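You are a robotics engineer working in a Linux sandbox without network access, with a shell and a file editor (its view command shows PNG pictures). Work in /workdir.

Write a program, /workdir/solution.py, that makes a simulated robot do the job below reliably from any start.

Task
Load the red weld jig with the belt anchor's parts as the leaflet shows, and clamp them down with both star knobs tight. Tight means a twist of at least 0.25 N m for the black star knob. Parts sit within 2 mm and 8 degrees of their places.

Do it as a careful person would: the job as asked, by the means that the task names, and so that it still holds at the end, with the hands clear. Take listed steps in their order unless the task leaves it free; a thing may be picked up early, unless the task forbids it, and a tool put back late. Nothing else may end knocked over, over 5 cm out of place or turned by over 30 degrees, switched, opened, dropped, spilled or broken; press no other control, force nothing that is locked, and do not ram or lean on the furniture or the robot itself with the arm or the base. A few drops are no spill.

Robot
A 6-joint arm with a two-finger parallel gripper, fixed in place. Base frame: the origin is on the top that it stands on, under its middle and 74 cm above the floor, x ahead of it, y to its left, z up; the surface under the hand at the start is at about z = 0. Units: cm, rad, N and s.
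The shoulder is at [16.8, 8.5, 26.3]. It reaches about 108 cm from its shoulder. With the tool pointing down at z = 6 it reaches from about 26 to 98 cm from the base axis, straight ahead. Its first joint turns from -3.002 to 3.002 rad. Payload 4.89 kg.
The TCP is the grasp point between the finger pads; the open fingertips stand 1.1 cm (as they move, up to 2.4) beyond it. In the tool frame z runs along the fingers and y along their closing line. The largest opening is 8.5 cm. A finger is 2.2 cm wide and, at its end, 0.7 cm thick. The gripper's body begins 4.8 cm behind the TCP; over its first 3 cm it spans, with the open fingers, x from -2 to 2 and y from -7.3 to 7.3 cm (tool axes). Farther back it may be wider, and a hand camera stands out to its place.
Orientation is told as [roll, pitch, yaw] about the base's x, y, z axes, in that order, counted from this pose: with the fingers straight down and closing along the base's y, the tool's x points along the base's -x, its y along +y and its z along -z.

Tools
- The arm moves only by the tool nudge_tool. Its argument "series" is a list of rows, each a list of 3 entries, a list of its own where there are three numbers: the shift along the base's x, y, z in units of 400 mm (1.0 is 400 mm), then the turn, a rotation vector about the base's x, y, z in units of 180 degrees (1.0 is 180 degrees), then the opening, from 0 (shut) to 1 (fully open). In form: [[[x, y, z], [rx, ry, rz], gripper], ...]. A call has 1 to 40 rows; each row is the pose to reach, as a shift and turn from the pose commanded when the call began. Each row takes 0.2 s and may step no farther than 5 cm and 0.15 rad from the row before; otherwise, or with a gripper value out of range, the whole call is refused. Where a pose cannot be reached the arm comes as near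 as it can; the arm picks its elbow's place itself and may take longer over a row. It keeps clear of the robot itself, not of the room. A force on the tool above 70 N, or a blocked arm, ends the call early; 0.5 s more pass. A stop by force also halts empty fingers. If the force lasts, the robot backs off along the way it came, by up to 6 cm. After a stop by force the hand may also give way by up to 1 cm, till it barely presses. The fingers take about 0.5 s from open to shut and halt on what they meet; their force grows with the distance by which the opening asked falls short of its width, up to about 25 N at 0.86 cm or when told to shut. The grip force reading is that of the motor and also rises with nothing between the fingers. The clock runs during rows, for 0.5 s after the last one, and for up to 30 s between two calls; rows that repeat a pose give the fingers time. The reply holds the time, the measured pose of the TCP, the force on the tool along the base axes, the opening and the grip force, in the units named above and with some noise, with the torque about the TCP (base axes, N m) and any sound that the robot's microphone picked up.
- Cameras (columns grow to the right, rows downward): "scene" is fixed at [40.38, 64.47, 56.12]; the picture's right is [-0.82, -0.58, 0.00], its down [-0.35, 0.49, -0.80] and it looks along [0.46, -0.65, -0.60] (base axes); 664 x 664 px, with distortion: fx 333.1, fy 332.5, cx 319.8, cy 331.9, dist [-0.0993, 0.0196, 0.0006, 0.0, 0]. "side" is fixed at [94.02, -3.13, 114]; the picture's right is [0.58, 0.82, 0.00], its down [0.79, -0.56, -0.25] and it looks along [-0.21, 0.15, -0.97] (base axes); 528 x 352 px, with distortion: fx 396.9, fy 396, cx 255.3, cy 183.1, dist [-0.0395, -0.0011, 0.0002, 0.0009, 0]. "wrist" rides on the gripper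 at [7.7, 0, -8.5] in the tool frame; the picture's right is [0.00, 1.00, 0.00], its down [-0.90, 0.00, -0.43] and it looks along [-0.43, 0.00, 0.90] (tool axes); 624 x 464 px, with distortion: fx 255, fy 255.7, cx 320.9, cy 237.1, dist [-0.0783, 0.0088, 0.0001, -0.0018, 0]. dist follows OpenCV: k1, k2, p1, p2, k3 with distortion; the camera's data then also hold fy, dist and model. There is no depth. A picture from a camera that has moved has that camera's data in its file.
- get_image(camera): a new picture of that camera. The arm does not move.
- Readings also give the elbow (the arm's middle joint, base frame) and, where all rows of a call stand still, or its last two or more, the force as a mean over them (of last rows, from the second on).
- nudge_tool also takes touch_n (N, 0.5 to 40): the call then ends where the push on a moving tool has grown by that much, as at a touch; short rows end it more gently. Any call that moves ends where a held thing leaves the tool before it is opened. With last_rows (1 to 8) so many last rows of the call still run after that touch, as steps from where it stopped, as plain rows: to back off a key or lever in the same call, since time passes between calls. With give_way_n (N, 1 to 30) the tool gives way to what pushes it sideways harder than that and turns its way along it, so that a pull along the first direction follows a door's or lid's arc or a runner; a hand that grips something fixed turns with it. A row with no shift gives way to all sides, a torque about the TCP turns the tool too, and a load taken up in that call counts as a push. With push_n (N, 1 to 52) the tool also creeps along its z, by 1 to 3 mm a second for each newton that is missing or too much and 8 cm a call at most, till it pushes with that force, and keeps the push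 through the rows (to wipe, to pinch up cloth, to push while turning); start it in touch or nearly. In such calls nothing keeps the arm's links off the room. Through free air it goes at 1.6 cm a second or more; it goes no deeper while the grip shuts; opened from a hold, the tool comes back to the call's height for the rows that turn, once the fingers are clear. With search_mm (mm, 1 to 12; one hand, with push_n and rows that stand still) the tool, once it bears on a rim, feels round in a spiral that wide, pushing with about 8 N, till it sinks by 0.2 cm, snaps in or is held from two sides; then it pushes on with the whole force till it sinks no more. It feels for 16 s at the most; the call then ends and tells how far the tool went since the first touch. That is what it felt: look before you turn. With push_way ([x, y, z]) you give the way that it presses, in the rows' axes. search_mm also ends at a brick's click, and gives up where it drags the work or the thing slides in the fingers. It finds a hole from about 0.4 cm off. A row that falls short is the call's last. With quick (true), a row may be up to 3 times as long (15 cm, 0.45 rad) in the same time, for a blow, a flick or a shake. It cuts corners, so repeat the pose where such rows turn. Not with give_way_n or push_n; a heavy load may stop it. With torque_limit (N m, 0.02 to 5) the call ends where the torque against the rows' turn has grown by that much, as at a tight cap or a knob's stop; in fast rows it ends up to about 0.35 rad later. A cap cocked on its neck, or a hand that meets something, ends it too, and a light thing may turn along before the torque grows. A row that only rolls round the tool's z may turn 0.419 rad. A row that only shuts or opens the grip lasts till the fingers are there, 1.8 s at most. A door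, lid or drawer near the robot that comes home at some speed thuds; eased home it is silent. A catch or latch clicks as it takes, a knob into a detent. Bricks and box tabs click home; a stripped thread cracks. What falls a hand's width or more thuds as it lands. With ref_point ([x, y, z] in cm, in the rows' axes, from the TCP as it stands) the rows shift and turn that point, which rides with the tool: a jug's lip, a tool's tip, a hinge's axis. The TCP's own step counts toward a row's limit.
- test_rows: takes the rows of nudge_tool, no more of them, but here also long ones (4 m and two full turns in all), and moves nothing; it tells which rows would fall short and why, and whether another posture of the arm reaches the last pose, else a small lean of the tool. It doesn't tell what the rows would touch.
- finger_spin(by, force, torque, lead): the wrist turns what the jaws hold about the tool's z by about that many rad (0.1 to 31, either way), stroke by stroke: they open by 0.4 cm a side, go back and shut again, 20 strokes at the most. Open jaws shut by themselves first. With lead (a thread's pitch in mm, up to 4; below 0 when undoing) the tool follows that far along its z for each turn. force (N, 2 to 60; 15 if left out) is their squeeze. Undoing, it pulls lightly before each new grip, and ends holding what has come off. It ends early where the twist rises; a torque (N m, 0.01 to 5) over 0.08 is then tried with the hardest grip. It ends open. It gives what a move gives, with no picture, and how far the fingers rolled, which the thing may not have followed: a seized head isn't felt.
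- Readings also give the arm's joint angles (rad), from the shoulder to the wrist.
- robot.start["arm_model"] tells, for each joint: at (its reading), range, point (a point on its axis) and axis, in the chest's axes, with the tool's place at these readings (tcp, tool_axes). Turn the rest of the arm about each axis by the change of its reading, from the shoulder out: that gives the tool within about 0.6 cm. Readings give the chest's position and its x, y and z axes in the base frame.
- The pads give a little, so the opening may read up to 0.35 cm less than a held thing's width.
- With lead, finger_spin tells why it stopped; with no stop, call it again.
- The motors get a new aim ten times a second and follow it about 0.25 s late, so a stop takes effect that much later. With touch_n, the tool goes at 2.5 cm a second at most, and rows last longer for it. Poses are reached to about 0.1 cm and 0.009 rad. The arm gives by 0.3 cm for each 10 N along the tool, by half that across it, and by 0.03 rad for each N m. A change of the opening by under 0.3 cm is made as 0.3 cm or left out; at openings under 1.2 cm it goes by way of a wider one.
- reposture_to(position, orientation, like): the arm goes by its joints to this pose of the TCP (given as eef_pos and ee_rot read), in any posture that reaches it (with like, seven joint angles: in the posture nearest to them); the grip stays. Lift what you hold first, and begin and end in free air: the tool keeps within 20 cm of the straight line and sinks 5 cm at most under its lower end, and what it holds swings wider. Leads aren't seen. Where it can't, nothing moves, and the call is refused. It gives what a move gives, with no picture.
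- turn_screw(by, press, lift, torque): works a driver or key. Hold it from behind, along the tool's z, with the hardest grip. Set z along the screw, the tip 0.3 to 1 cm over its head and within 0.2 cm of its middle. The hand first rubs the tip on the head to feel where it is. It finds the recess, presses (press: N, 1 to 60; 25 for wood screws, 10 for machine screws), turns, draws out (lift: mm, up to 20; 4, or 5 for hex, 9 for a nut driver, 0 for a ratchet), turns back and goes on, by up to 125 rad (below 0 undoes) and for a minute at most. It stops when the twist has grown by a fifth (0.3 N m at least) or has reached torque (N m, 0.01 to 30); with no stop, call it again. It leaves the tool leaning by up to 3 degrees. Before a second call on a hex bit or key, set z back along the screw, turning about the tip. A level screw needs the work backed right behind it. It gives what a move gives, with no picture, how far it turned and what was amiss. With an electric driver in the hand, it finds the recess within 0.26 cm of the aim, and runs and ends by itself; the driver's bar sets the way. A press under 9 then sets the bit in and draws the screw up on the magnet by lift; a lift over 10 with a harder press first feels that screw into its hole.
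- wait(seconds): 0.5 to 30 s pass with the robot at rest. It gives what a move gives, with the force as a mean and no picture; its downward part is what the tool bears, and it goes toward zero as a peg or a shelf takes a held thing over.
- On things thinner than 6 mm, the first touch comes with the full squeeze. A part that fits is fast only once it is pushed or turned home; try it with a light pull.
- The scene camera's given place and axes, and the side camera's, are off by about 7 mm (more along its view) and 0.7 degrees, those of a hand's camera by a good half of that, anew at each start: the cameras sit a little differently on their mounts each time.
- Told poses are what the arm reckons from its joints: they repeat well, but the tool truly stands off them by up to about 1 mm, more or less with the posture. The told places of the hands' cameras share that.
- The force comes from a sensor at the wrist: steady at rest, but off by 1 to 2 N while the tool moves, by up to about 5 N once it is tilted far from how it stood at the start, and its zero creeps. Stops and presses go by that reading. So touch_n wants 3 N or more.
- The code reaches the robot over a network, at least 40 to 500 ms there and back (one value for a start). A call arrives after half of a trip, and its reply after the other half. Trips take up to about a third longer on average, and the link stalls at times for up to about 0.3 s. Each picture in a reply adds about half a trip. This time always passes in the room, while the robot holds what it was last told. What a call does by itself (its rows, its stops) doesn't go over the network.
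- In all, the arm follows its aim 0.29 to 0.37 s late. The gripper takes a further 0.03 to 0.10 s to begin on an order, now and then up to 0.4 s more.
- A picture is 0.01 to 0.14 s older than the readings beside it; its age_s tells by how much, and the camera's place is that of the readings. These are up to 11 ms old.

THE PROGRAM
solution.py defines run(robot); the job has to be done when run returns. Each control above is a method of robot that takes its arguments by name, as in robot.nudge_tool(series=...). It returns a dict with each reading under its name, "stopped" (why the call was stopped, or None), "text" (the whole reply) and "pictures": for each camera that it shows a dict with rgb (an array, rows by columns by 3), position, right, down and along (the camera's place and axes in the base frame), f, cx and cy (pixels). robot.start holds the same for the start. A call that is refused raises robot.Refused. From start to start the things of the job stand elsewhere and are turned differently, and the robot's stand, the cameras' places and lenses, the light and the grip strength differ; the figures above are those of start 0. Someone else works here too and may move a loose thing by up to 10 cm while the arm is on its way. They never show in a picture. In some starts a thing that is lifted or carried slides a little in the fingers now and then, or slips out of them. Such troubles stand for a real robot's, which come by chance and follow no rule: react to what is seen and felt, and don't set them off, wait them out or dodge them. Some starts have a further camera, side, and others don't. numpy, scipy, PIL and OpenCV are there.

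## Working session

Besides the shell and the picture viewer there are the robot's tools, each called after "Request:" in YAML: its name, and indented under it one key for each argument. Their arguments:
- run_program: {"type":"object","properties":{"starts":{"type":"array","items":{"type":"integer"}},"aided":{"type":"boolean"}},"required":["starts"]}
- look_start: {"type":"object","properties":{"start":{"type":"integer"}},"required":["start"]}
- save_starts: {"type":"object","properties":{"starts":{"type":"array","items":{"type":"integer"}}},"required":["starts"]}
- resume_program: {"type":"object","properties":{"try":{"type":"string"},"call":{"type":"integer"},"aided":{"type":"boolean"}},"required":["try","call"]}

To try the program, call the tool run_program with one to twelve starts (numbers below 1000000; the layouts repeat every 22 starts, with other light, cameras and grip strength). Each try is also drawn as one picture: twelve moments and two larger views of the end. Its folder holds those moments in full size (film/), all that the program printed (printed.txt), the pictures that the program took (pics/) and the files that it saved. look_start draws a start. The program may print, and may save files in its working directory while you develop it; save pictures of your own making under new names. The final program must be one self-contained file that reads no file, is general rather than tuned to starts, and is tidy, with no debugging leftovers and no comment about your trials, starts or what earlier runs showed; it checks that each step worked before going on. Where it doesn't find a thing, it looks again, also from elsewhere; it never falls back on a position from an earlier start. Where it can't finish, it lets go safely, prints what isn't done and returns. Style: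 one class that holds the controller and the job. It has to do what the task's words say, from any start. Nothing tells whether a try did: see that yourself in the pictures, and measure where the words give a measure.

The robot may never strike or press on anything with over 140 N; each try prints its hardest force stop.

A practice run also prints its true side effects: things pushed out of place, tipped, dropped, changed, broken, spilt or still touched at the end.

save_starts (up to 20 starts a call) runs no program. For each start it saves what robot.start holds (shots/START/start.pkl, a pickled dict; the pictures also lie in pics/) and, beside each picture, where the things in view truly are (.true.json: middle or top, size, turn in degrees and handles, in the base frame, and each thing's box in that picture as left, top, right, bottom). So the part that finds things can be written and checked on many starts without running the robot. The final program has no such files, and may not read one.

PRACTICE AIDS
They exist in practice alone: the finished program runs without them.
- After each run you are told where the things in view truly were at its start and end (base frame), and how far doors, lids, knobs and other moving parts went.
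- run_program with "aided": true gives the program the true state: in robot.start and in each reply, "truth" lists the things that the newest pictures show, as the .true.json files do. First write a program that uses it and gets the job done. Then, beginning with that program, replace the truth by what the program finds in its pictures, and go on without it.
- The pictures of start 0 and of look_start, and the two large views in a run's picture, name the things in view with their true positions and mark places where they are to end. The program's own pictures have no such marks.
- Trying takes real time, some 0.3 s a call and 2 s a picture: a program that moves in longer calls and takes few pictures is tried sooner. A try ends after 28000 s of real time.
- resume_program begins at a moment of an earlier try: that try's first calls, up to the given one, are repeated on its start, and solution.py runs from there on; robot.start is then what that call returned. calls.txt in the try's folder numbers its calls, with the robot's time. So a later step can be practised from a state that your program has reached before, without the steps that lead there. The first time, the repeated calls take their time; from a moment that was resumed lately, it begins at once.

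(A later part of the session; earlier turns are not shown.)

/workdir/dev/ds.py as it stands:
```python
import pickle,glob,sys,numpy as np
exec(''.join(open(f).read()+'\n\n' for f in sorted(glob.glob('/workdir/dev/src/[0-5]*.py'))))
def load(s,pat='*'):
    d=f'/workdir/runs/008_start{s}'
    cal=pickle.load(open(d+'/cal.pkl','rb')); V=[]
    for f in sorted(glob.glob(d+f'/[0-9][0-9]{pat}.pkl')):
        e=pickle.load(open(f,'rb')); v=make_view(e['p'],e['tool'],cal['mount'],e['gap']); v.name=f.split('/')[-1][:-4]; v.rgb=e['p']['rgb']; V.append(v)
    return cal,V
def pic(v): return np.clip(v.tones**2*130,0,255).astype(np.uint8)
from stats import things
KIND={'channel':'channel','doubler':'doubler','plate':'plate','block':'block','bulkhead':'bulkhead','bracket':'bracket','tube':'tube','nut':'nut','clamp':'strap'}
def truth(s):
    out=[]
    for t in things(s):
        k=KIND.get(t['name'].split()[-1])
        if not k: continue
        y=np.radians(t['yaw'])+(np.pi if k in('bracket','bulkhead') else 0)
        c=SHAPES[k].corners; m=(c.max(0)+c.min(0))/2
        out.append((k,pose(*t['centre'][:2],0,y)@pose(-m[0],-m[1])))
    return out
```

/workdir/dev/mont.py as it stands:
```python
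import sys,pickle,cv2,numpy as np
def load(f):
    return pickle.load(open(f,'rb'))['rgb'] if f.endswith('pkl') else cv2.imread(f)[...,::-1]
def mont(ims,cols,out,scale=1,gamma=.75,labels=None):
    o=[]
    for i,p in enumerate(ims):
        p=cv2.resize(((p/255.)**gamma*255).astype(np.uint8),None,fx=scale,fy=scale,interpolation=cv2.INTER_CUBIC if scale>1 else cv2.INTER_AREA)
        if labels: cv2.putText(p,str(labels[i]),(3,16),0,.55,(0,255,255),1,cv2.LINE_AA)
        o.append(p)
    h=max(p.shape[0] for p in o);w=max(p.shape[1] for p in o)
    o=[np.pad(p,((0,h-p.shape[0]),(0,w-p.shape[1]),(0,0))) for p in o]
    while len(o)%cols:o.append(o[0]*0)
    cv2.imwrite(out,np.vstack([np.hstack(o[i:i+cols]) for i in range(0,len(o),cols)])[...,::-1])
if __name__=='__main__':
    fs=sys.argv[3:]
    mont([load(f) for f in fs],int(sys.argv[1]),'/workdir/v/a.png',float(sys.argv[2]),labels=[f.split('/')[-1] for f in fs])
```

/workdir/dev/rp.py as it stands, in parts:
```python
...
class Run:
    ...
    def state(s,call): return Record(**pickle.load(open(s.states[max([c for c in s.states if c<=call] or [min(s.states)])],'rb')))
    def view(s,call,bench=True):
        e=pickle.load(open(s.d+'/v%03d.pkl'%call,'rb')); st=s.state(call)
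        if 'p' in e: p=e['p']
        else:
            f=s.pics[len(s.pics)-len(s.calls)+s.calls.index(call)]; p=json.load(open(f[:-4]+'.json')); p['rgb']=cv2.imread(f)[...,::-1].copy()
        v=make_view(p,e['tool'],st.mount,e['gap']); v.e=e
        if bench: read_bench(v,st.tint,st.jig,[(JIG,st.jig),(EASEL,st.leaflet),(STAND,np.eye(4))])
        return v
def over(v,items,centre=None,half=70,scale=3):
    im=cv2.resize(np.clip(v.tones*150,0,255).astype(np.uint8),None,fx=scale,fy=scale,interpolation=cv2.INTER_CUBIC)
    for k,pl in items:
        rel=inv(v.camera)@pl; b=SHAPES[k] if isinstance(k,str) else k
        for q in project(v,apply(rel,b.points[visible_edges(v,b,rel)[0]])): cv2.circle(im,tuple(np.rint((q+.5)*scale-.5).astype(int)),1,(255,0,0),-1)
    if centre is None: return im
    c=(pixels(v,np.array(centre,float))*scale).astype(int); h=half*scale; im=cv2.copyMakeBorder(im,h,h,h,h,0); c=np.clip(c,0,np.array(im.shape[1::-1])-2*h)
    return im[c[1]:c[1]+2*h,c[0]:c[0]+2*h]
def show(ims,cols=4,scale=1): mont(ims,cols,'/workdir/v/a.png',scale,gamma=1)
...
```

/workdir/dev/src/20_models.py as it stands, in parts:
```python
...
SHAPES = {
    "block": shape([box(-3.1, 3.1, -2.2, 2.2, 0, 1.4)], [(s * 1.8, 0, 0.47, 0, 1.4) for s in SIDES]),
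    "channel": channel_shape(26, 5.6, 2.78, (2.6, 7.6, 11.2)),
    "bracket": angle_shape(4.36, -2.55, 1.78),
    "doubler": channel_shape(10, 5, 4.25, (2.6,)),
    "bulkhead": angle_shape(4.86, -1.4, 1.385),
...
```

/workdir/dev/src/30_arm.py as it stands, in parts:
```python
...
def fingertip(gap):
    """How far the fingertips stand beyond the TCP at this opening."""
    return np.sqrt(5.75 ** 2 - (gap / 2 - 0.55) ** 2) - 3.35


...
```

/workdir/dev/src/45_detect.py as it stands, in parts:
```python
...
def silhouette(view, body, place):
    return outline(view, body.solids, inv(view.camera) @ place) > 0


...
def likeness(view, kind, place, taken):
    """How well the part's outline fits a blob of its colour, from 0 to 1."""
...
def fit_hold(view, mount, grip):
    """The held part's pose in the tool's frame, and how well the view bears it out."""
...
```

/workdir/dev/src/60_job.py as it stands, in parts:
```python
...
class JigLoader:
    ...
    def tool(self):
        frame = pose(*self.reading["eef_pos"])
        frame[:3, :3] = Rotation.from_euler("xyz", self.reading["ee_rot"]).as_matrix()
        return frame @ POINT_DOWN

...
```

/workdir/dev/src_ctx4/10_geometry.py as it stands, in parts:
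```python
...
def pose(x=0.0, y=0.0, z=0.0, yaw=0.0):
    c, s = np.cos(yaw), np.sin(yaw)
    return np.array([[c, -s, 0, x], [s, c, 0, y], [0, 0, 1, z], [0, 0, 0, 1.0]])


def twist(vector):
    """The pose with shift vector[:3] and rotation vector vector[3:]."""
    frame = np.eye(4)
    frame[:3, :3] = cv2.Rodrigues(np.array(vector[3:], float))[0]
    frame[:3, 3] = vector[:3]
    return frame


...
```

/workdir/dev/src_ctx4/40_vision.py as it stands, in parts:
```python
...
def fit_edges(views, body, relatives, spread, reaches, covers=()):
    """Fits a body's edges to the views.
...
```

```bash
cd /workdir/dev; cat src/45_detect.py | sed -n 20,260p
```

```text
def ramp(values, low, high):
    return np.clip((values - low) / (high - low), 0, 1)


def silhouette(view, body, place):
    return outline(view, body.solids, inv(view.camera) @ place) > 0


def grown(mask, width):
    return cv2.dilate(mask.astype(np.uint8), np.ones((2 * width + 1,) * 2, np.uint8)) > 0


def read_bench(view, tint, jig, fixtures):
    """Notes where the view shows the bench top, and how much each pixel there looks like a part."""
    view.fixtures = fixtures
    covered = outline(view, [BENCH], inv(view.camera) @ jig) == 0
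    for body, place in fixtures:
        covered |= silhouette(view, body, place)
    covered = covered.astype(np.uint8)
    centres, radii = arm_spheres(joints_for(view.tool, False))
    for centre, radius in zip(apply(inv(view.camera), centres), radii):
        if centre[2] > radius + 4:
            ball = centre + 1.15 * radius * unit(rod(0, 0, 1, -0.6, 0.6).corners)
            fill(covered, project(view, ball), 1)
    view.bench = view.free & ~grown(covered, 2)
    level, red, blue = cv2.split(view.colours - np.float32([0, *tint]))
    wooden = view.bench & (abs(red) < 0.07) & (abs(blue) < 0.09)
    for _ in range(3):
        sums = cv2.resize(np.dstack([level * wooden, wooden]), None, fx=1 / 4, fy=1 / 4, interpolation=cv2.INTER_AREA)
        sums = cv2.GaussianBlur(sums, (0, 0), 3) + 0.02 * cv2.GaussianBlur(sums, (0, 0), 12) + 1e-9
        shade = level - cv2.resize(sums[..., 0] / sums[..., 1], level.shape[::-1])
        wooden &= shade > -0.17
    copper = ramp(red, 0.07, 0.2) * ramp(blue + 1.8 * red, -0.15, 0.05)
    yellow = ramp(-blue, 0.12, 0.35) * (1 - copper) * ramp(shade, -1.9, -1.3)
    plain = (1 - copper) * (1 - yellow)
    neutral = ramp(blue - red, 0.08, 0.28)
    glare = 0.8 * ramp(shade, 0.14, 0.3)
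    view.looks = {
        "copper": np.maximum(copper, glare * (1 - yellow) * (1 - neutral)),
        "yellow": np.maximum(yellow, glare * (1 - copper) * (1 - neutral) * ramp(-blue, 0, 0.1)),
        "ring": plain * np.maximum(neutral, ramp(-shade, 0.5, 0.9)) * cv2.dilate(neutral * ramp(shade, -1.2, -0.7), np.ones((9, 9))),
        "steel": plain * np.maximum(neutral, 0.7 * ramp(-shade, 0.1, 0.45)) * ramp(shade, -2.2, -1.0),
        "black": plain * np.maximum(neutral * ramp(-shade, 0.1, 0.5), ramp(-shade, 0.35, 0.9))}


def coloured(kind, place):
    """The part's colour and the shape that shows it: a standing tube's side only mirrors the bench."""
    if kind == "tube" and place[2, 2] > 0.9:
        return Record(colour="ring", body=TUBE_TOP)
    return Record(colour=COLOURS[kind], body=SHAPES[kind])


def best_overlays(view, kind, rest, evidence, blob):
    """Slides the part's outline over a blob at each yaw: the best few as (gain, place)."""
    body = coloured(kind, rest).body
    corners = apply(rest, body.corners)
    height = corners[:, 2].mean()
    period = 2 * np.pi / (REPEATS[kind] if rest[2, 2] > 0.9 else 1)
    count = int(period * min(norm(corners[:, :2], axis=1).max(), 7) / 0.65) or 1
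    rows, columns = np.nonzero(blob)
    anchor = on_plane(view, [columns.mean(), rows.mean()], height)
    found = []
    for yaw in np.arange(count) * period / count:
        place = pose(*anchor[:2], 0, yaw) @ rest
        outlines = [pixels(view, apply(place, solid.corners)) for solid in body.solids]
        corner = np.floor(np.vstack(outlines).min(0))
        size = (np.vstack(outlines).max(0) - corner + 2).astype(int)
        if size.max() > 600:
            continue
        template = np.zeros(size[::-1], np.float32)
        for uv in outlines:
            fill(template, uv - corner, 1)
        if template.sum() > 4 * len(rows):
            continue
        low = np.array([columns.min(), rows.min()]) - size * 2 // 3
        span = np.array([np.ptp(columns), np.ptp(rows)]) + size * 4 // 3 + 2
        window = cv2.warpAffine(evidence, np.float32([[1, 0, -low[0]], [0, 1, -low[1]]]), span)
        _, gain, _, at = cv2.minMaxLoc(cv2.matchTemplate(window, template, cv2.TM_CCORR))
        middle = on_plane(view, pixels(view, anchor) + low + at - corner, height)
        found.append((gain, pose(*middle[:2], 0, yaw) @ rest))
    peaks = [each for k, each in enumerate(found) if each[0] >= max(found[k - 1][0], found[(k + 1) % len(found)][0])]
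    return sorted(peaks, key=lambda each: -each[0])[:4]


def propose(view, kinds, taken, toppled):
    """Rough (kind, place) guesses for the blobs that no known part accounts for."""
    tries = [(kind, rest) for kind in kinds
             for rest in [np.eye(4), *[lying(kind, down) for down, _ in TOPPLES[kind] if toppled]]]
    guesses = []
    for colour in sorted({coloured(*each).colour for each in tries}):
        evidence = np.float32((2 * view.looks[colour] - 1) * (view.bench & ~taken))
        for _ in range(3):
            solid = cv2.morphologyEx(np.uint8(evidence > 0.1), cv2.MORPH_OPEN, np.ones((3, 3), np.uint8))
            count, labels, stats, middles = cv2.connectedComponentsWithStats(solid)
            for label in range(1, count):
                per_cm = view.focal / apply(inv(view.camera), on_plane(view, middles[label], 1))[2]
                if per_cm < 3.5 or stats[label, cv2.CC_STAT_AREA] < 1.3 * per_cm ** 2:
                    continue
                found = [(gain, kind, place) for kind, rest in tries if coloured(kind, rest).colour == colour
                         for gain, place in best_overlays(view, kind, rest, evidence, labels == label)]
                if not found:
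                    evidence[labels == label] = 0
                    continue
                most, kind, place = max(found, key=lambda each: each[0])
                guesses += [each[1:] for each in found if each[0] >= 0.75 * most]
                evidence[grown(silhouette(view, SHAPES[kind], place), 2)] = 0
    return guesses


def in_sight(view, body, place, taken):
    """The share of the body's edges that the view shows against the bare bench."""
    points = apply(inv(view.camera) @ place, body.points)
    return np.mean(sample(view.bench & ~taken, project(view, points)) & (points[:, 2] > 3))


def likeness(view, kind, place, taken):
    """How well the part's outline fits a blob of its colour, from 0 to 1."""
    mask = silhouette(view, SHAPES[kind], place)
    width = int(0.5 * view.focal / norm(place[:3, 3] - view.camera[:3, 3]))
    inside = silhouette(view, coloured(kind, place).body, place) & view.bench & ~taken
    around = grown(mask, width + 2) & ~grown(mask, 1) & view.bench & ~taken
    looks = view.looks[coloured(kind, place).colour]
    return looks[inside].sum() / (inside.sum() + 3) - looks[around].sum() / (around.sum() + 3)


def covered_by(view, parts):
    mask = np.zeros(view.free.shape, bool)
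    for part in parts:
        mask |= silhouette(view, SHAPES[part.kind], part.place)
    return grown(mask, 2)


def same_place(kind, one, other, slack=0.7):
    """Whether two poses put the part's body and its holes in the same place, the same way up."""
    body = SHAPES[kind]
    marks = np.vstack([body.corners, body.points[body.rims]])
    return abs(one[2, 2] - other[2, 2]) < 0.5 and cdist(apply(one, marks), apply(other, marks)).min(1).max() < slack


def overlap(one, other):
    """Whether two parts would share the same room."""
    return norm((one.place - other.place)[:2, 3]) < 1.5 or any(
        distance(SHAPES[a.kind].planes, apply(inv(a.place) @ b.place, SHAPES[b.kind].points)).min() < -0.1
        for a, b in ((one, other), (other, one)))


def hole_evidence(views, body, place):
    """Above zero where the views show the body's holes in their places, below where they show none."""
    votes = []
    for view in views:
        relative = inv(view.camera) @ place
        index = visible_edges(view, body, relative)[0]
        if body.rims[index].any():
            _, _, offset, strength = match_edges(view, body, relative, index[body.rims[index]], 2)
            votes += list(strength * np.exp(-(offset / 1.1) ** 2) - 0.35)
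    return sum(votes) / (len(votes) + 8)


def examine(views, taken, kind, place):
    """Fits a guess to the views that show it: the part with its merit, or None if none shows it."""
    body = SHAPES[kind]
    shares = np.array([in_sight(view, body, place, mask) for view, mask in zip(views, taken)])
    if shares.max() < 0.45:
        return None
    seeing = [(view, mask) for view, mask, share in zip(views, taken, shares) if share > 0.3]

    def match(at):
        return np.average([likeness(view, kind, at, mask) for view, mask in seeing], weights=shares[shares > 0.3])

    if match(place) < 0.2:
        return Record(kind=kind, place=place, merit=0.0)
    covers = views[0].fixtures
    place, support = fit_resting([view for view, _ in seeing], body, place, covers=covers)
    if len(seeing) > 1:
        support = np.mean([fit_resting([view], body, place, (2, 1.5), covers, (0.1, 0.1, 0.02))[1]
                           for view, _ in seeing])
    merit = support * match(place)
    holes = hole_evidence([view for view, _ in seeing], body, place)
    return Record(kind=kind, place=place, merit=merit, rank=merit * shares.sum() ** 0.15 * (1 + 0.4 * holes))


def find_parts(views, wanted, known, toppled):
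    """Seeks parts of the wanted kinds (a list with repeats) beside the known ones; if toppled, in any way up."""
    taken = [covered_by(view, known) for view in views]
    guesses = []
    for view, mask in zip(views, taken):
        for kind, place in propose(view, sorted(set(wanted)), mask, toppled):
            if not any(kind == other and same_place(kind, place, at) for other, at in guesses):
                guesses.append((kind, place))
    candidates = [examine(views, taken, *guess) for guess in guesses]
    candidates = [part for part in candidates if part and part.merit > LEAST_MERIT]
    wanted, found = list(wanted), []
    for part in sorted(candidates, key=lambda part: -part.rank):
        if part.kind in wanted and not any(overlap(part, other) for other in found + known):
            wanted.remove(part.kind)
            found.append(part)
    return found


def is_gone(view, part, others):
    """Whether the view shows the part's place without the part."""
    taken = covered_by(view, others)
    return (in_sight(view, SHAPES[part.kind], part.place, taken) > 0.7
            and norm((view.camera - part.place)[:3, 3]) < 45 and likeness(view, part.kind, part.place, taken) < 0.25)


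def fit_hold(view, mount, grip):
    """The held part's pose in the tool's frame, and how well the view bears it out."""
    pivot = pose(0, 0, fingertip(grip.width) - 0.6)

    def slid(x, start):
        return pivot @ twist(x) @ inv(pivot) @ start

    def fit(start, reaches, spread):
        x, support = fit_edges([view], SHAPES[grip.kind], lambda x: [inv(mount) @ slid(x, start)], spread, reaches)
        return slid(x, start), support

    kept = fit(grip.hold, (3, 2, 2, 1.5), (0.05, 0.05, 0.02, 0.002, 0.004, 0.004))
    slides = [(0, 0, 0)] + [(x, z, pitch) for x in (-0.35, 0.35) for z in (0, 0.4) for pitch in (-0.15, 0, 0.15)]
    if kept[1] < 0.6:
        slides += [(x, z, pitch) for x in (-0.8, 0, 0.8) for z in (0, 0.8) for pitch in (-0.4, -0.2, 0, 0.2, 0.4)]
    moved = max((fit(slid([x, 0, z, 0, pitch, 0], grip.hold), (6, 4, 3, 2, 2, 1.5), (0.3, 0.06, 0.3, 0.005, 0.1, 0.02))
                 for x, z, pitch in slides), key=lambda each: each[1])
    return moved if moved[1] > kept[1] + 0.08 else kept


def fit_seat(view, kind, place, covers):
    """How far (x, y, z, yaw) a loaded part stands off its place, and how well the view bears that out."""
    def fit(start):
        return fit_edges([view], SHAPES[kind], lambda x: [inv(view.camera) @ pose(*x[:3]) @ start @ pose(yaw=x[3])],
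                         (0.1, 0.1, 0.1, 0.05), (4, 3, 2, 2, 1.5), covers)

    yaws = np.arange(6) * np.pi / 18 if kind == "knob" else [0]
    return max((fit(place @ pose(yaw=yaw)) for yaw in yaws), key=lambda each: each[1])
```

```bash
cd /workdir/dev; cat src/40_vision.py
```

```text
# ----------------------------------------------------------------------------------------------
# Pictures
# ----------------------------------------------------------------------------------------------

def camera_pose(picture):
    frame = np.eye(4)
    axes = np.array([picture["right"], picture["down"], picture["along"]], float).T
    frame[:3, :3] = Rotation.from_matrix(axes).as_matrix()
    frame[:3, 3] = picture["position"]
    return frame


def make_view(picture, tool, mount, gap):
    """A hand-camera picture without its distortion, with the pixels that the hand leaves free."""
    rgb = np.asarray(picture["rgb"])
    size = (int(rgb.shape[1] * 1.14), int(rgb.shape[0] * 1.1))
    focal, centre = float(picture["f"]), np.array(size) / 2
    lens = np.array([[focal, 0, picture["cx"]], [0, picture.get("fy", focal), picture["cy"]], [0, 0, 1]])
    ideal = np.array([[focal, 0, centre[0]], [0, focal, centre[1]], [0, 0, 1]])
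    u, v = cv2.initUndistortRectifyMap(lens, np.array(picture.get("dist", np.zeros(5)), float), None,
                                       ideal, size, cv2.CV_32FC1)
    image = cv2.remap(rgb, u, v, cv2.INTER_CUBIC, borderMode=cv2.BORDER_REPLICATE).astype(np.float32)
    framed = (u > 2) & (v > 2) & (u < rgb.shape[1] - 3) & (v < rgb.shape[0] - 3)
    view = Record(tool=tool, camera=tool @ mount, focal=focal, centre=centre, framed=framed, gap=gap,
                  hand=hand_shape(round(max(gap, 0.0), 1)))
    fingers = outline(view, view.hand.solids[:-1], inv(mount))
    view.free = framed & (cv2.dilate(fingers, np.ones((15, 15), np.uint8)) == 0)
    level = np.median(image[view.free])
    view.tones = cv2.GaussianBlur(np.sqrt((image + 2) / (level + 2)), (0, 0), 0.6)
    red, green, blue = cv2.split(np.log(cv2.GaussianBlur(image, (0, 0), 0.9) + 6))
    view.colours = np.dstack([green, red - green, blue - green])
    return view


def project(view, points):
    """Pixels of points that are given in the camera's frame."""
    return points[..., :2] / np.maximum(points[..., 2:], 0.5) * view.focal + view.centre


def pixels(view, points):
    return project(view, apply(inv(view.camera), points))


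def on_plane(view, uv, height):
    """Where the rays through these pixels meet the level plane at this height."""
    uv = np.asarray(uv, float)
    rays = np.concatenate([(uv - view.centre) / view.focal, np.ones_like(uv[..., :1])], -1)
    rays = rays @ view.camera[:3, :3].T
    eye = view.camera[:3, 3]
    return eye + rays * (height - eye[2]) / np.minimum(rays[..., 2:], -1e-3)


def sample(image, uv):
    """The image's nearest values at these pixels, zero outside it."""
    u, v = np.rint(uv[..., 0]).astype(int), np.rint(uv[..., 1]).astype(int)
    inside = (u >= 0) & (v >= 0) & (u < image.shape[1]) & (v < image.shape[0])
    values = image[v * inside, u * inside]
    values[~inside] = 0
    return values


def fill(canvas, uv, value):
    hull = cv2.convexHull(np.rint(np.clip(uv, -60000, 60000) * 16).astype(np.int32))
    cv2.fillConvexPoly(canvas, hull, value, cv2.LINE_8, 4)


def outline(view, solids, relative):
    """The mask of solids whose pose in the camera's frame is given."""
    mask = np.zeros(view.framed.shape, np.uint8)
    for solid in solids:
        corners = apply(relative, solid.corners)
        ends = np.array([corners[list(edge[:2])] for edge in solid.edges])
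        cut = ends[(ends[:, 0, 2] > 1) != (ends[:, 1, 2] > 1)]
        share = (1 - cut[:, :1, 2]) / (cut[:, 1:, 2] - cut[:, :1, 2])
        points = np.vstack([corners[corners[:, 2] > 1], cut[:, 0] + share * (cut[:, 1] - cut[:, 0])])
        if len(points) > 2:
            fill(mask, project(view, points), 1)
    return mask


def visible_edges(view, body, relative, covers=()):
    """The body's edge samples that show in the view, and their weights (contours count most).

    relative is the body's pose in the camera's frame; covers are other things, as (shape, pose).
    """
    eye = inv(relative)[:3, 3]
    sight = eye - body.points
    one, two = (sight * body.one).sum(1) > 0, (sight * body.two).sum(1) > 0
    points = apply(relative, body.points)
    shown = ((one != two) | (one & two & body.sharp)) & (points[:, 2] > 3)
    index = np.nonzero(shown & sample(view.framed, project(view, points)))[0]
    place = view.camera @ relative
    blockers = [(body.planes, np.eye(4)), (view.hand.planes[:-1] - [0, 0, 0, 0.06], inv(view.tool) @ place)]
    blockers += [(cover.planes, inv(at) @ place) for cover, at in covers]
    for planes, frame in blockers:
        if len(index):
            index = index[~hidden(planes, apply(frame, body.lifted[index]), apply(frame, eye))]
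    return index, np.where(one != two, 1.0, 0.6)[index]


def match_edges(view, body, relative, index, reach):
    """Seeks the picture's edge beside each sample: its pixel, normal, offset and strength."""
    uv = project(view, apply(relative, body.points[index]))
    along = unit(project(view, apply(relative, body.points[index] + 0.05 * body.tangents[index])) - uv)
    normal = along[:, ::-1] * [-1, 1]
    steps = np.arange(-reach - 1, reach + 1.01, 0.5)
    line = uv[:, None] + steps[:, None] * normal[:, None]
    profile = sum(cv2.remap(view.tones, (line + k * along[:, None]).astype(np.float32), None,
                            cv2.INTER_LINEAR) for k in (-1, 0, 1)) / 3
    slope = norm(profile[:, 2:] - profile[:, :-2], axis=2)
    before, here, after = slope[:, :-2], slope[:, 1:-1], slope[:, 2:]
    steps = steps[2:-2]
    merit = ((here > before) & (here >= after)) * np.minimum(here, 0.25) * np.exp(-(steps / reach) ** 2)
    best = np.arange(len(index)), merit.argmax(1)
    curve = np.minimum(before[best] - 2 * here[best] + after[best], -1e-6)
    offset = steps[best[1]] + 0.25 * (before[best] - after[best]) / curve
    offset = np.where(merit[best] > 0, offset, reach)
    strength = np.minimum(here[best] / 0.06, 1) ** 2 * (merit[best] > 0)
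    return uv + offset[:, None] * normal, normal, offset, strength


def fit_edges(views, body, relatives, spread, reaches, covers=()):
    """Fits a body's edges to the views.

    relatives(x) gives the body's pose in each view's camera frame, and x starts at zero with the
    given spread. Returns x and the share of the visible edges that the pictures bear out.
    """
    x, prior = np.zeros(len(spread)), np.diag(2 / np.array(spread, float) ** 2)
    support = 0.0
    for turn, reach in enumerate(reaches):
        frames = relatives(x)
        nudged = [relatives(x + 1e-4 * axis) for axis in np.eye(len(x))]
        if turn % 3 == 0:
            shown = [visible_edges(view, body, frame, covers) for view, frame in zip(views, frames)]
        rows = []
        for k, (view, (index, weight)) in enumerate(zip(views, shown)):
            if len(index) > 5:
                found, normal, offset, strength = match_edges(view, body, frames[k], index, reach)
                misses = [((project(view, apply(each[k], body.points[index])) - found) * normal).sum(1)
                          for each in nudged]
                rows.append(np.column_stack([offset, strength, weight, (misses + offset).T / 1e-4]))
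        if not rows:
            return x, 0.0
        rows = np.vstack(rows)
        (offset, strength, weight), slopes = rows[:, :3].T, rows[:, 3:]
        step = np.zeros(len(x))
        for scale in (0.8, 0.5, 0.35, 0.35):
            trust = strength * weight / (1 + ((slopes @ step - offset) / (scale * reach)) ** 2) ** 2
            step = np.linalg.solve(slopes.T @ (trust[:, None] * slopes) + prior,
                                   slopes.T @ (trust * offset) - prior @ x)
        x = x + step
        support = np.average(strength * np.exp(-((slopes @ step - offset) / 1.1) ** 2), weights=weight)
    return x, support


def fit_resting(views, body, place, reaches=(4, 3, 2, 2, 1.5, 1.5), covers=(), spread=(1, 1, 0.3)):
    """Refines the place of a body that can only slide and turn on a level top."""
    def moved(x):
        return pose(*place[:3, 3]) @ pose(x[0], x[1], 0, x[2]) @ pose(*-place[:3, 3]) @ place

    cameras = [inv(view.camera) for view in views]
    x, support = fit_edges(views, body, lambda x: [camera @ moved(x) for camera in cameras],
                           spread, reaches, covers)
    return moved(x), support


def wood_tint(view):
    """The bench top's two colour ratios: the commonest yellowish ones within the arm's reach."""
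    rows, columns = np.nonzero(view.free[::3, ::3])
    places = on_plane(view, np.column_stack([columns, rows]) * 3, 0)
    tints = view.colours[rows * 3, columns * 3, 1:][norm(places[:, :2] - SHOULDER[:2], axis=1) < 100]
    warmth = tints[:, 0] - tints[:, 1]
    return np.median(tints[warmth > 0.8 * np.percentile(warmth, 85)], axis=0)


def find_jig(view, tint):
    """The jig's place from its red plate, or None."""
    redness = (view.colours[..., 1:] - tint).sum(2)
    red = ((redness > 0.22) & (view.colours[..., 2] - tint[1] > 0.08) & view.free).astype(np.uint8)
    red = cv2.morphologyEx(red, cv2.MORPH_OPEN, np.ones((3, 3), np.uint8))
    found = []
    for contour in cv2.findContours(red, cv2.RETR_EXTERNAL, cv2.CHAIN_APPROX_NONE)[0]:
        if len(contour) < 60:
            continue
        rim = on_plane(view, contour[:, 0], 1.3)[:, :2].astype(np.float32)
        middle, (a, b), angle = cv2.minAreaRect(rim)
        if abs(max(a, b) - 30) < 4 and abs(min(a, b) - 18.8) < 4:
            for turn in (0, np.pi):
                guess = pose(*middle, 0, np.radians(angle + 90 * (b > a)) + turn) @ pose(0, 0.6)
                found.append(fit_resting([view], JIG, guess, (6, 5, 4, 3, 2, 2, 1.5), spread=(3, 3, 0.3)))
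    place, support = max(found, key=lambda each: each[1], default=(None, 0))
    return place if support > 0.35 else None


def calibrate(views, mount, jig):
    """Fits the camera's place on the hand, together with the jig's, to views from all sides."""
    def relatives(x):
        return [inv(view.tool @ mount @ twist(x[:6])) @ jig @ pose(x[6], x[7], 0, x[8]) for view in views]

    x, support = fit_edges(views, JIG, relatives, [0.4] * 3 + [0.01] * 3 + [2, 2, 0.1],
                           (12, 9, 7, 5, 4, 3, 2, 2, 1.5, 1.5))
    return mount @ twist(x[:6]), jig @ pose(x[6], x[7], 0, x[8]), support
```

```bash
cd /workdir/dev; cat > t21.py <<'E'
from rp import *
ims=[]
r=Run('027_start41')
for c in (119,32):
    v=r.view(c); st=r.state(c); ims.append(over(v,[],scale=1))
    if c==119:
        p=[p for k,p in v.e['loose'] if k=='block'][0]; print(likeness(v,'block',p,np.zeros_like(v.free)),st.tint); ims.append(np.dstack([v.looks['copper']*255*v.bench,v.bench*80,v.bench*80]).astype(np.uint8))
        rr,cc=np.nonzero(silhouette(v,SHAPES['block'],p)); print(np.median(v.colours[rr,cc],axis=0))
r=Run('027_start42'); v=r.view(35); ims.append(over(v,[],scale=1))
show(ims,2)
E
python3 t21.py
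```

```text
0.34714020692960645 [ 0.11031675 -0.19455862]
[ 5.307825    0.12045145 -0.16450167]
```

View /workdir/v/a.png

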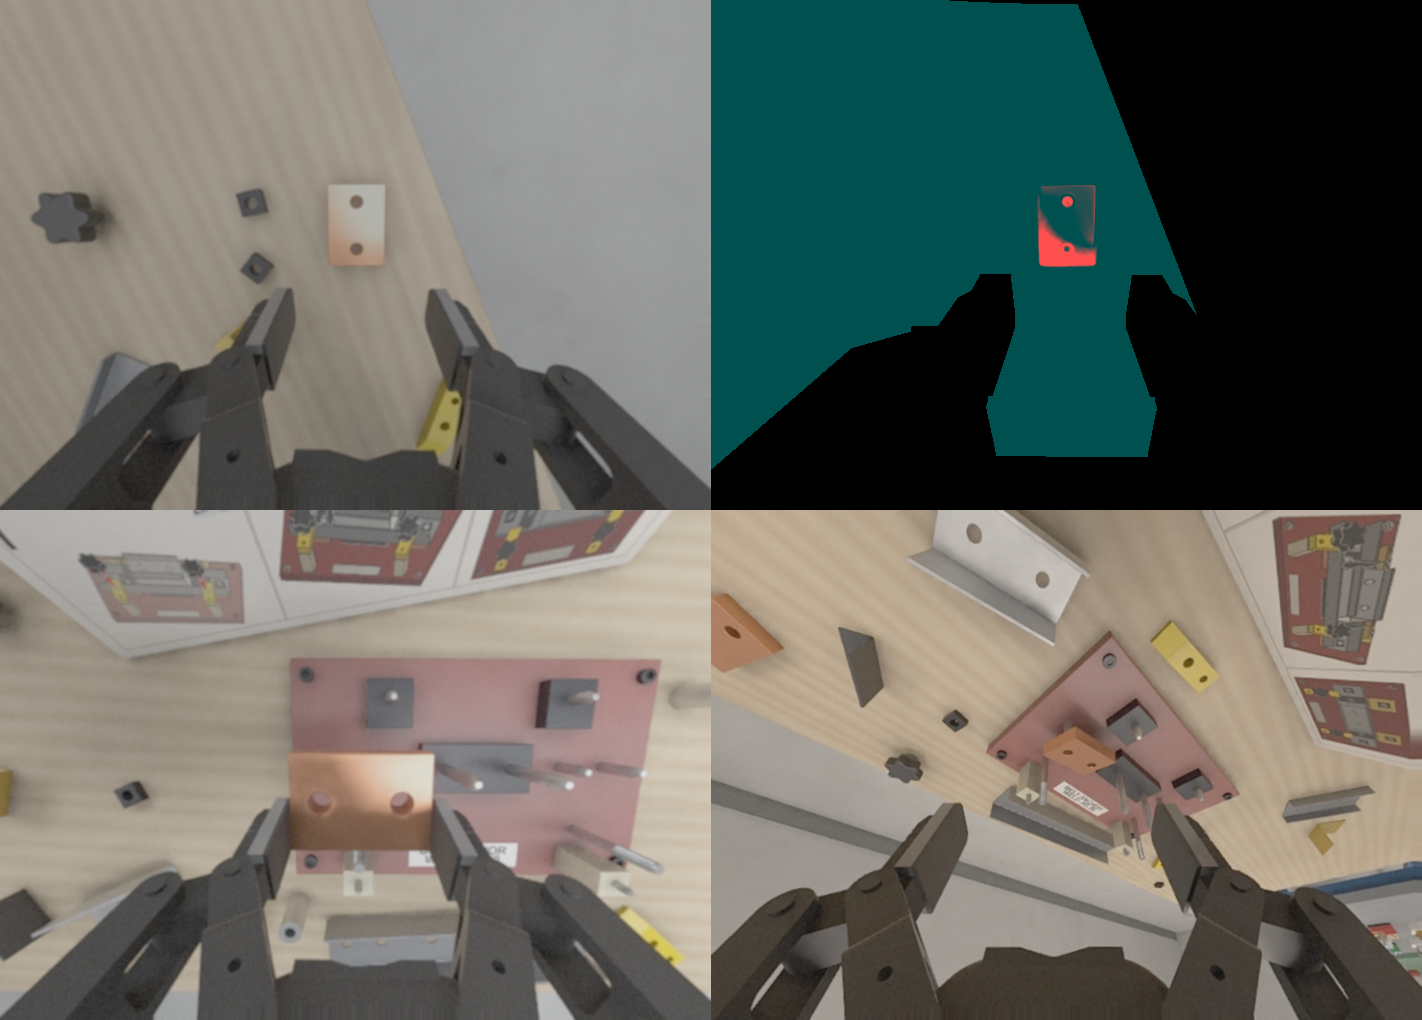

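```bash
cd /workdir/runs; grep -H "SLIP" 0*/log.txt | sed 's/log.txt//' | cut -c1-110; echo; grep -c "picked gap" 0*/log.txt | awk -F: '$2>8{printf "%s:%s ", substr($1,1,12),$2}'
```

```text
010_start1/:[31 t73 r89]  SLIP block in jig [23.95 -5.02 13.69]
010_start1/:[215 t494 r586]  SLIP tube in jig [-34.85   4.33   9.56]
010_start11/:[72 t161 r187]  SLIP bracket in jig [-49.5    3.35  12.18]
013_start11/:[73 t167 r223]  SLIP bracket in jig [-45.79  -2.27  15.9 ]
013_start13/:[207 t472 r666]  SLIP nut in jig [ 16.55 -16.75   6.24]
017_start16/:[144 t310 r425]  SLIP bulkhead in jig [-20.84 -11.11  12.84]
027_start40/:[59 t154 r241]  SLIP channel in jig [ -9.75 -17.08  11.21]
027_start42/:[31 t79 r131]  SLIP block in jig [-11.36   0.    13.46]
027_start42/:[334 t764 r1008]  SLIP block in jig [-30.95 -11.07   8.51]

017_start14/:20 017_start15/:20 017_start16/:24 017_start17/:23 020_start18/:19 020_start20/:9 027_start40/:20 027_start42/:14 
```

```bash
cd /workdir/runs; sed -n 52,60p 027_start32/calls.txt | cut -c1-300; grep -h " pick .*skew" 0*/log.txt | grep -v "skew 0.0" | awk '{k=$5; for(i=1;i<=NF;i++){if($i=="skew")s=$(i+1); if($i=="lean")l=$(i+1); if($i=="w")w=$(i+1)}; print k,"w",w,"skew",s,"lean",l}' | sort | uniq -c; grep -h -B6 "did not close" 0*/log.txt | grep -E " pick |did not" | cut -c1-130
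```

```text
52 129.0 s get_image
53 131.1 s nudge_tool
54 134.8 s nudge_tool
55 137.0 s nudge_tool
56 138.3 s nudge_tool
57 140.9 s nudge_tool
58 143.1 s nudge_tool
59 145.2 s nudge_tool
60 145.6 s get_image
      1 block w 4.4 skew -0.6 lean 31
      1 bracket w 0.2 skew -0.2 lean 17
      1 bracket w 0.2 skew -0.2 lean 31
      1 bracket w 0.2 skew -0.4 lean 24
      1 bracket w 0.2 skew -0.4 lean 45
      1 bracket w 0.2 skew -1.0 lean 38
      2 bracket w 0.2 skew 0.8 lean 38
      2 bulkhead w 0.2 skew 0.2 lean 9
      1 bulkhead w 0.2 skew 0.4 lean 24
      2 knob w 3.7 skew -0.2 lean 0
      3 knob w 3.7 skew -0.4 lean 0
      1 knob w 3.7 skew -0.4 lean 17
      1 knob w 3.7 skew -0.4 lean 31
      1 knob w 3.7 skew -0.4 lean 9
      1 knob w 3.7 skew -0.6 lean 0
      1 knob w 3.7 skew 0.4 lean 0
      3 knob w 3.7 skew 0.4 lean 9
      2 knob w 3.7 skew 0.6 lean 9
      1 nut w 1.9 skew -0.2 lean 38
      1 nut w 1.9 skew -0.4 lean 0
      1 nut w 1.9 skew -0.6 lean 0
      1 plate w 0.2 skew 0.6 lean 24
      1 strap w 2.2 skew -0.6 lean 52
[268 t606 r767]  pick strap [97.05 -6.24] lean 0 w 2.2 skew 0.0 gap 4.0 cost 0.5 lee 22.0 direct
[276 t623 r782]  SETBACK Setback('the fingers did not close on the strap')
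[214 t472 r647]  pick nut [ 80.05 -11.6 ] lean 0 w 1.9 skew 0.0 gap 3.7 cost 0.6 lee 5.7 direct
[222 t488 r661]  SETBACK Setback('the fingers did not close on the nut')
[240 t524 r702]  pick nut [ 67.38 -15.49] lean 0 w 1.9 skew -0.6 gap 4.4 cost 4.0 lee 6.3 park
[248 t543 r715]  SETBACK Setback('the fingers did not close on the nut')
[96 t205 r279]  pick bracket [100.96 -38.34] lean 38 w 0.2 skew 0.0 gap 2.0 cost 2.1 lee 13.8 direct
[104 t221 r297]  SETBACK Setback('the fingers did not close on the bracket')
[246 t637 r789]  pick plate [95.62  0.21] lean 0 w 5.0 skew 0.0 gap 6.8 cost 0.4 lee 5.9 direct
[251 t651 r803]  SETBACK Setback('the fingers did not close on the plate')
[320 t967 r1177]  pick knob [ 77.19 -17.01] lean 0 w 3.7 skew -0.4 gap 5.9 cost 2.7 lee 7.1 park
[328 t984 r1193]  SETBACK Setback('the fingers did not close on the knob')
[332 t991 r1203]  pick knob [ 77.25 -16.82] lean 0 w 3.7 skew -0.4 gap 5.9 cost 2.6 lee 7.1 park
[340 t1011 r1222]  SETBACK Setback('the fingers did not close on the knob')
[344 t1019 r1233]  pick knob [ 77.24 -16.66] lean 0 w 3.7 skew -0.6 gap 5.9 cost 3.2 lee 7.1 park
[352 t1038 r1250]  SETBACK Setback('the fingers did not close on the knob')
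[356 t1045 r1260]  pick knob [ 77.29 -16.47] lean 0 w 3.7 skew 0.4 gap 5.9 cost 3.2 lee 7.0 park
[364 t1066 r1278]  SETBACK Setback('the fingers did not close on the knob')
[368 t1074 r1290]  pick knob [ 77.29 -16.28] lean 0 w 3.7 skew -0.2 gap 5.9 cost 3.4 lee 7.0 park
[376 t1093 r1310]  SETBACK Setback('the fingers did not close on the knob')
[380 t1100 r1320]  pick knob [ 77.33 -16.26] lean 17 w 3.7 skew -0.4 gap 5.9 cost 3.5 lee 6.3 park
[388 t1121 r1339]  SETBACK Setback('the fingers did not close on the knob')
[392 t1128 r1350]  pick knob [ 77.29 -16.13] lean 9 w 3.7 skew 0.6 gap 5.9 cost 3.5 lee 7.3 park
[400 t1148 r1369]  SETBACK Setback('the fingers did not close on the knob')
[404 t1154 r1378]  pick knob [ 77.31 -15.99] lean 0 w 3.7 skew -0.2 gap 5.9 cost 3.3 lee 7.0 park
[412 t1174 r1396]  SETBACK Setback('the fingers did not close on the knob')
[416 t1182 r1407]  pick knob [ 77.27 -15.91] lean 9 w 3.7 skew -0.4 gap 5.9 cost 3.2 lee 6.6 park
[424 t1201 r1425]  SETBACK Setback('the fingers did not close on the knob')
[428 t1208 r1434]  pick knob [ 77.3  -15.81] lean 9 w 3.7 skew 0.6 gap 5.9 cost 3.5 lee 7.3 park
[436 t1228 r1451]  SETBACK Setback('the fingers did not close on the knob')
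[440 t1237 r1461]  pick knob [ 77.3  -15.67] lean 9 w 3.7 skew 0.4 gap 5.9 cost 3.8 lee 7.1 park
[448 t1254 r1474]  SETBACK Setback('the fingers did not close on the knob')
[452 t1262 r1484]  pick knob [ 77.33 -15.51] lean 9 w 3.7 skew 0.4 gap 5.9 cost 4.0 lee 6.7 park
[460 t1281 r1502]  SETBACK Setback('the fingers did not close on the knob')
[464 t1288 r1511]  pick knob [ 77.34 -15.45] lean 9 w 3.7 skew 0.4 gap 5.9 cost 3.9 lee 6.7 park
[466 t1298 r1522]  pick knob [ 77.29 -15.48] lean 31 w 3.7 skew -0.4 gap 5.9 cost 4.2 lee 5.8 park
[474 t1316 r1539]  SETBACK Setback('the fingers did not close on the knob')
[68 t148 r208]  pick block [61.68 46.96] lean 0 w 4.4 skew 0.0 gap 6.2 cost 1.2 lee 4.8 direct
[76 t165 r223]  SETBACK Setback('the fingers did not close on the block')
[37 t85 r133]  pick block [ 46.42 -94.11] lean 31 w 6.2 skew 0.0 gap 8.0 cost 2.7 lee 13.3 direct
[45 t103 r150]  SETBACK Setback('the fingers did not close on the block')
[23 t46 r89]  pick block [ 50.78 -11.84] lean 0 w 4.4 skew 0.0 gap 6.2 cost 1.2 lee 7.1 direct
[31 t76 r112]  SETBACK Setback('the fingers did not close on the block')
[50 t123 r192]  pick block [77.84 64.77] lean 31 w 4.4 skew -0.6 gap 8.5 cost 9.0 lee 2.5 park
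[58 t143 r219]  SETBACK Setback('the fingers did not close on the block')
[250 t632 r864]  pick nut [100.49  -8.1 ] lean 9 w 1.9 skew 0.0 gap 3.7 cost 1.2 lee 5.4 direct
[258 t656 r886]  SETBACK Setback('the fingers did not close on the nut')
```

```bash
cd /workdir/dev; grep -n "MERIT =" src/*.py; cat > t22.py <<'E'
from rp import *
def both(view,mount,kind,hold):
    grip=Record(kind=kind,hold=hold,width=view.gap); pivot=pose(0,0,fingertip(grip.width)-0.6)
    slid=lambda x,start: pivot@twist(x)@inv(pivot)@start
    x,s=fit_edges([view],SHAPES[kind],lambda x:[inv(mount)@slid(x,hold)],(0.05,0.05,0.02,0.002,0.004,0.004),(3,2,2,1.5))
    return (slid(x,hold),s),fit_hold(view,mount,grip)
if __name__=='__main__':
    ims=[]
    for name,c in (('027_start41',32),('027_start40',132),('027_start40',181),('027_start40',227)):
        r=Run(name); v=r.view(c,False); m=v.e['mount']; k=v.e['held']
        for h,s in both(v,m,k,v.e['hold']):
            print(name,c,k,'%.2f'%s,(h-v.e['hold'])[:3,3].round(2)); ims.append(over(v,[(k,v.tool@h)],(v.tool@h)[:3,3],half=80 if k=='block' else 60,scale=3 if k=='block' else 4)[:480,:480])
    show(ims[0::2]+ims[1::2],4)
E
python3 t22.py
```

```text
src/45_detect.py:1:LEAST_MERIT, SURE_MERIT = 0.3, 0.35
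027_start41 32 block 0.59 [-0.05 -0.   -0.  ]
027_start41 32 block 0.74 [-0.35  0.03  0.26]
027_start40 132 bulkhead 0.19 [0.04 0.05 0.  ]
027_start40 132 bulkhead 0.61 [ 0.22  0.1  -0.2 ]
027_start40 181 bulkhead 0.18 [-0.02  0.03 -0.  ]
027_start40 181 bulkhead 0.70 [-0.28  0.15  0.16]
027_start40 227 nut 0.59 [-0.04  0.01 -0.  ]
027_start40 227 nut 0.74 [-0.3   0.01  0.25]
```

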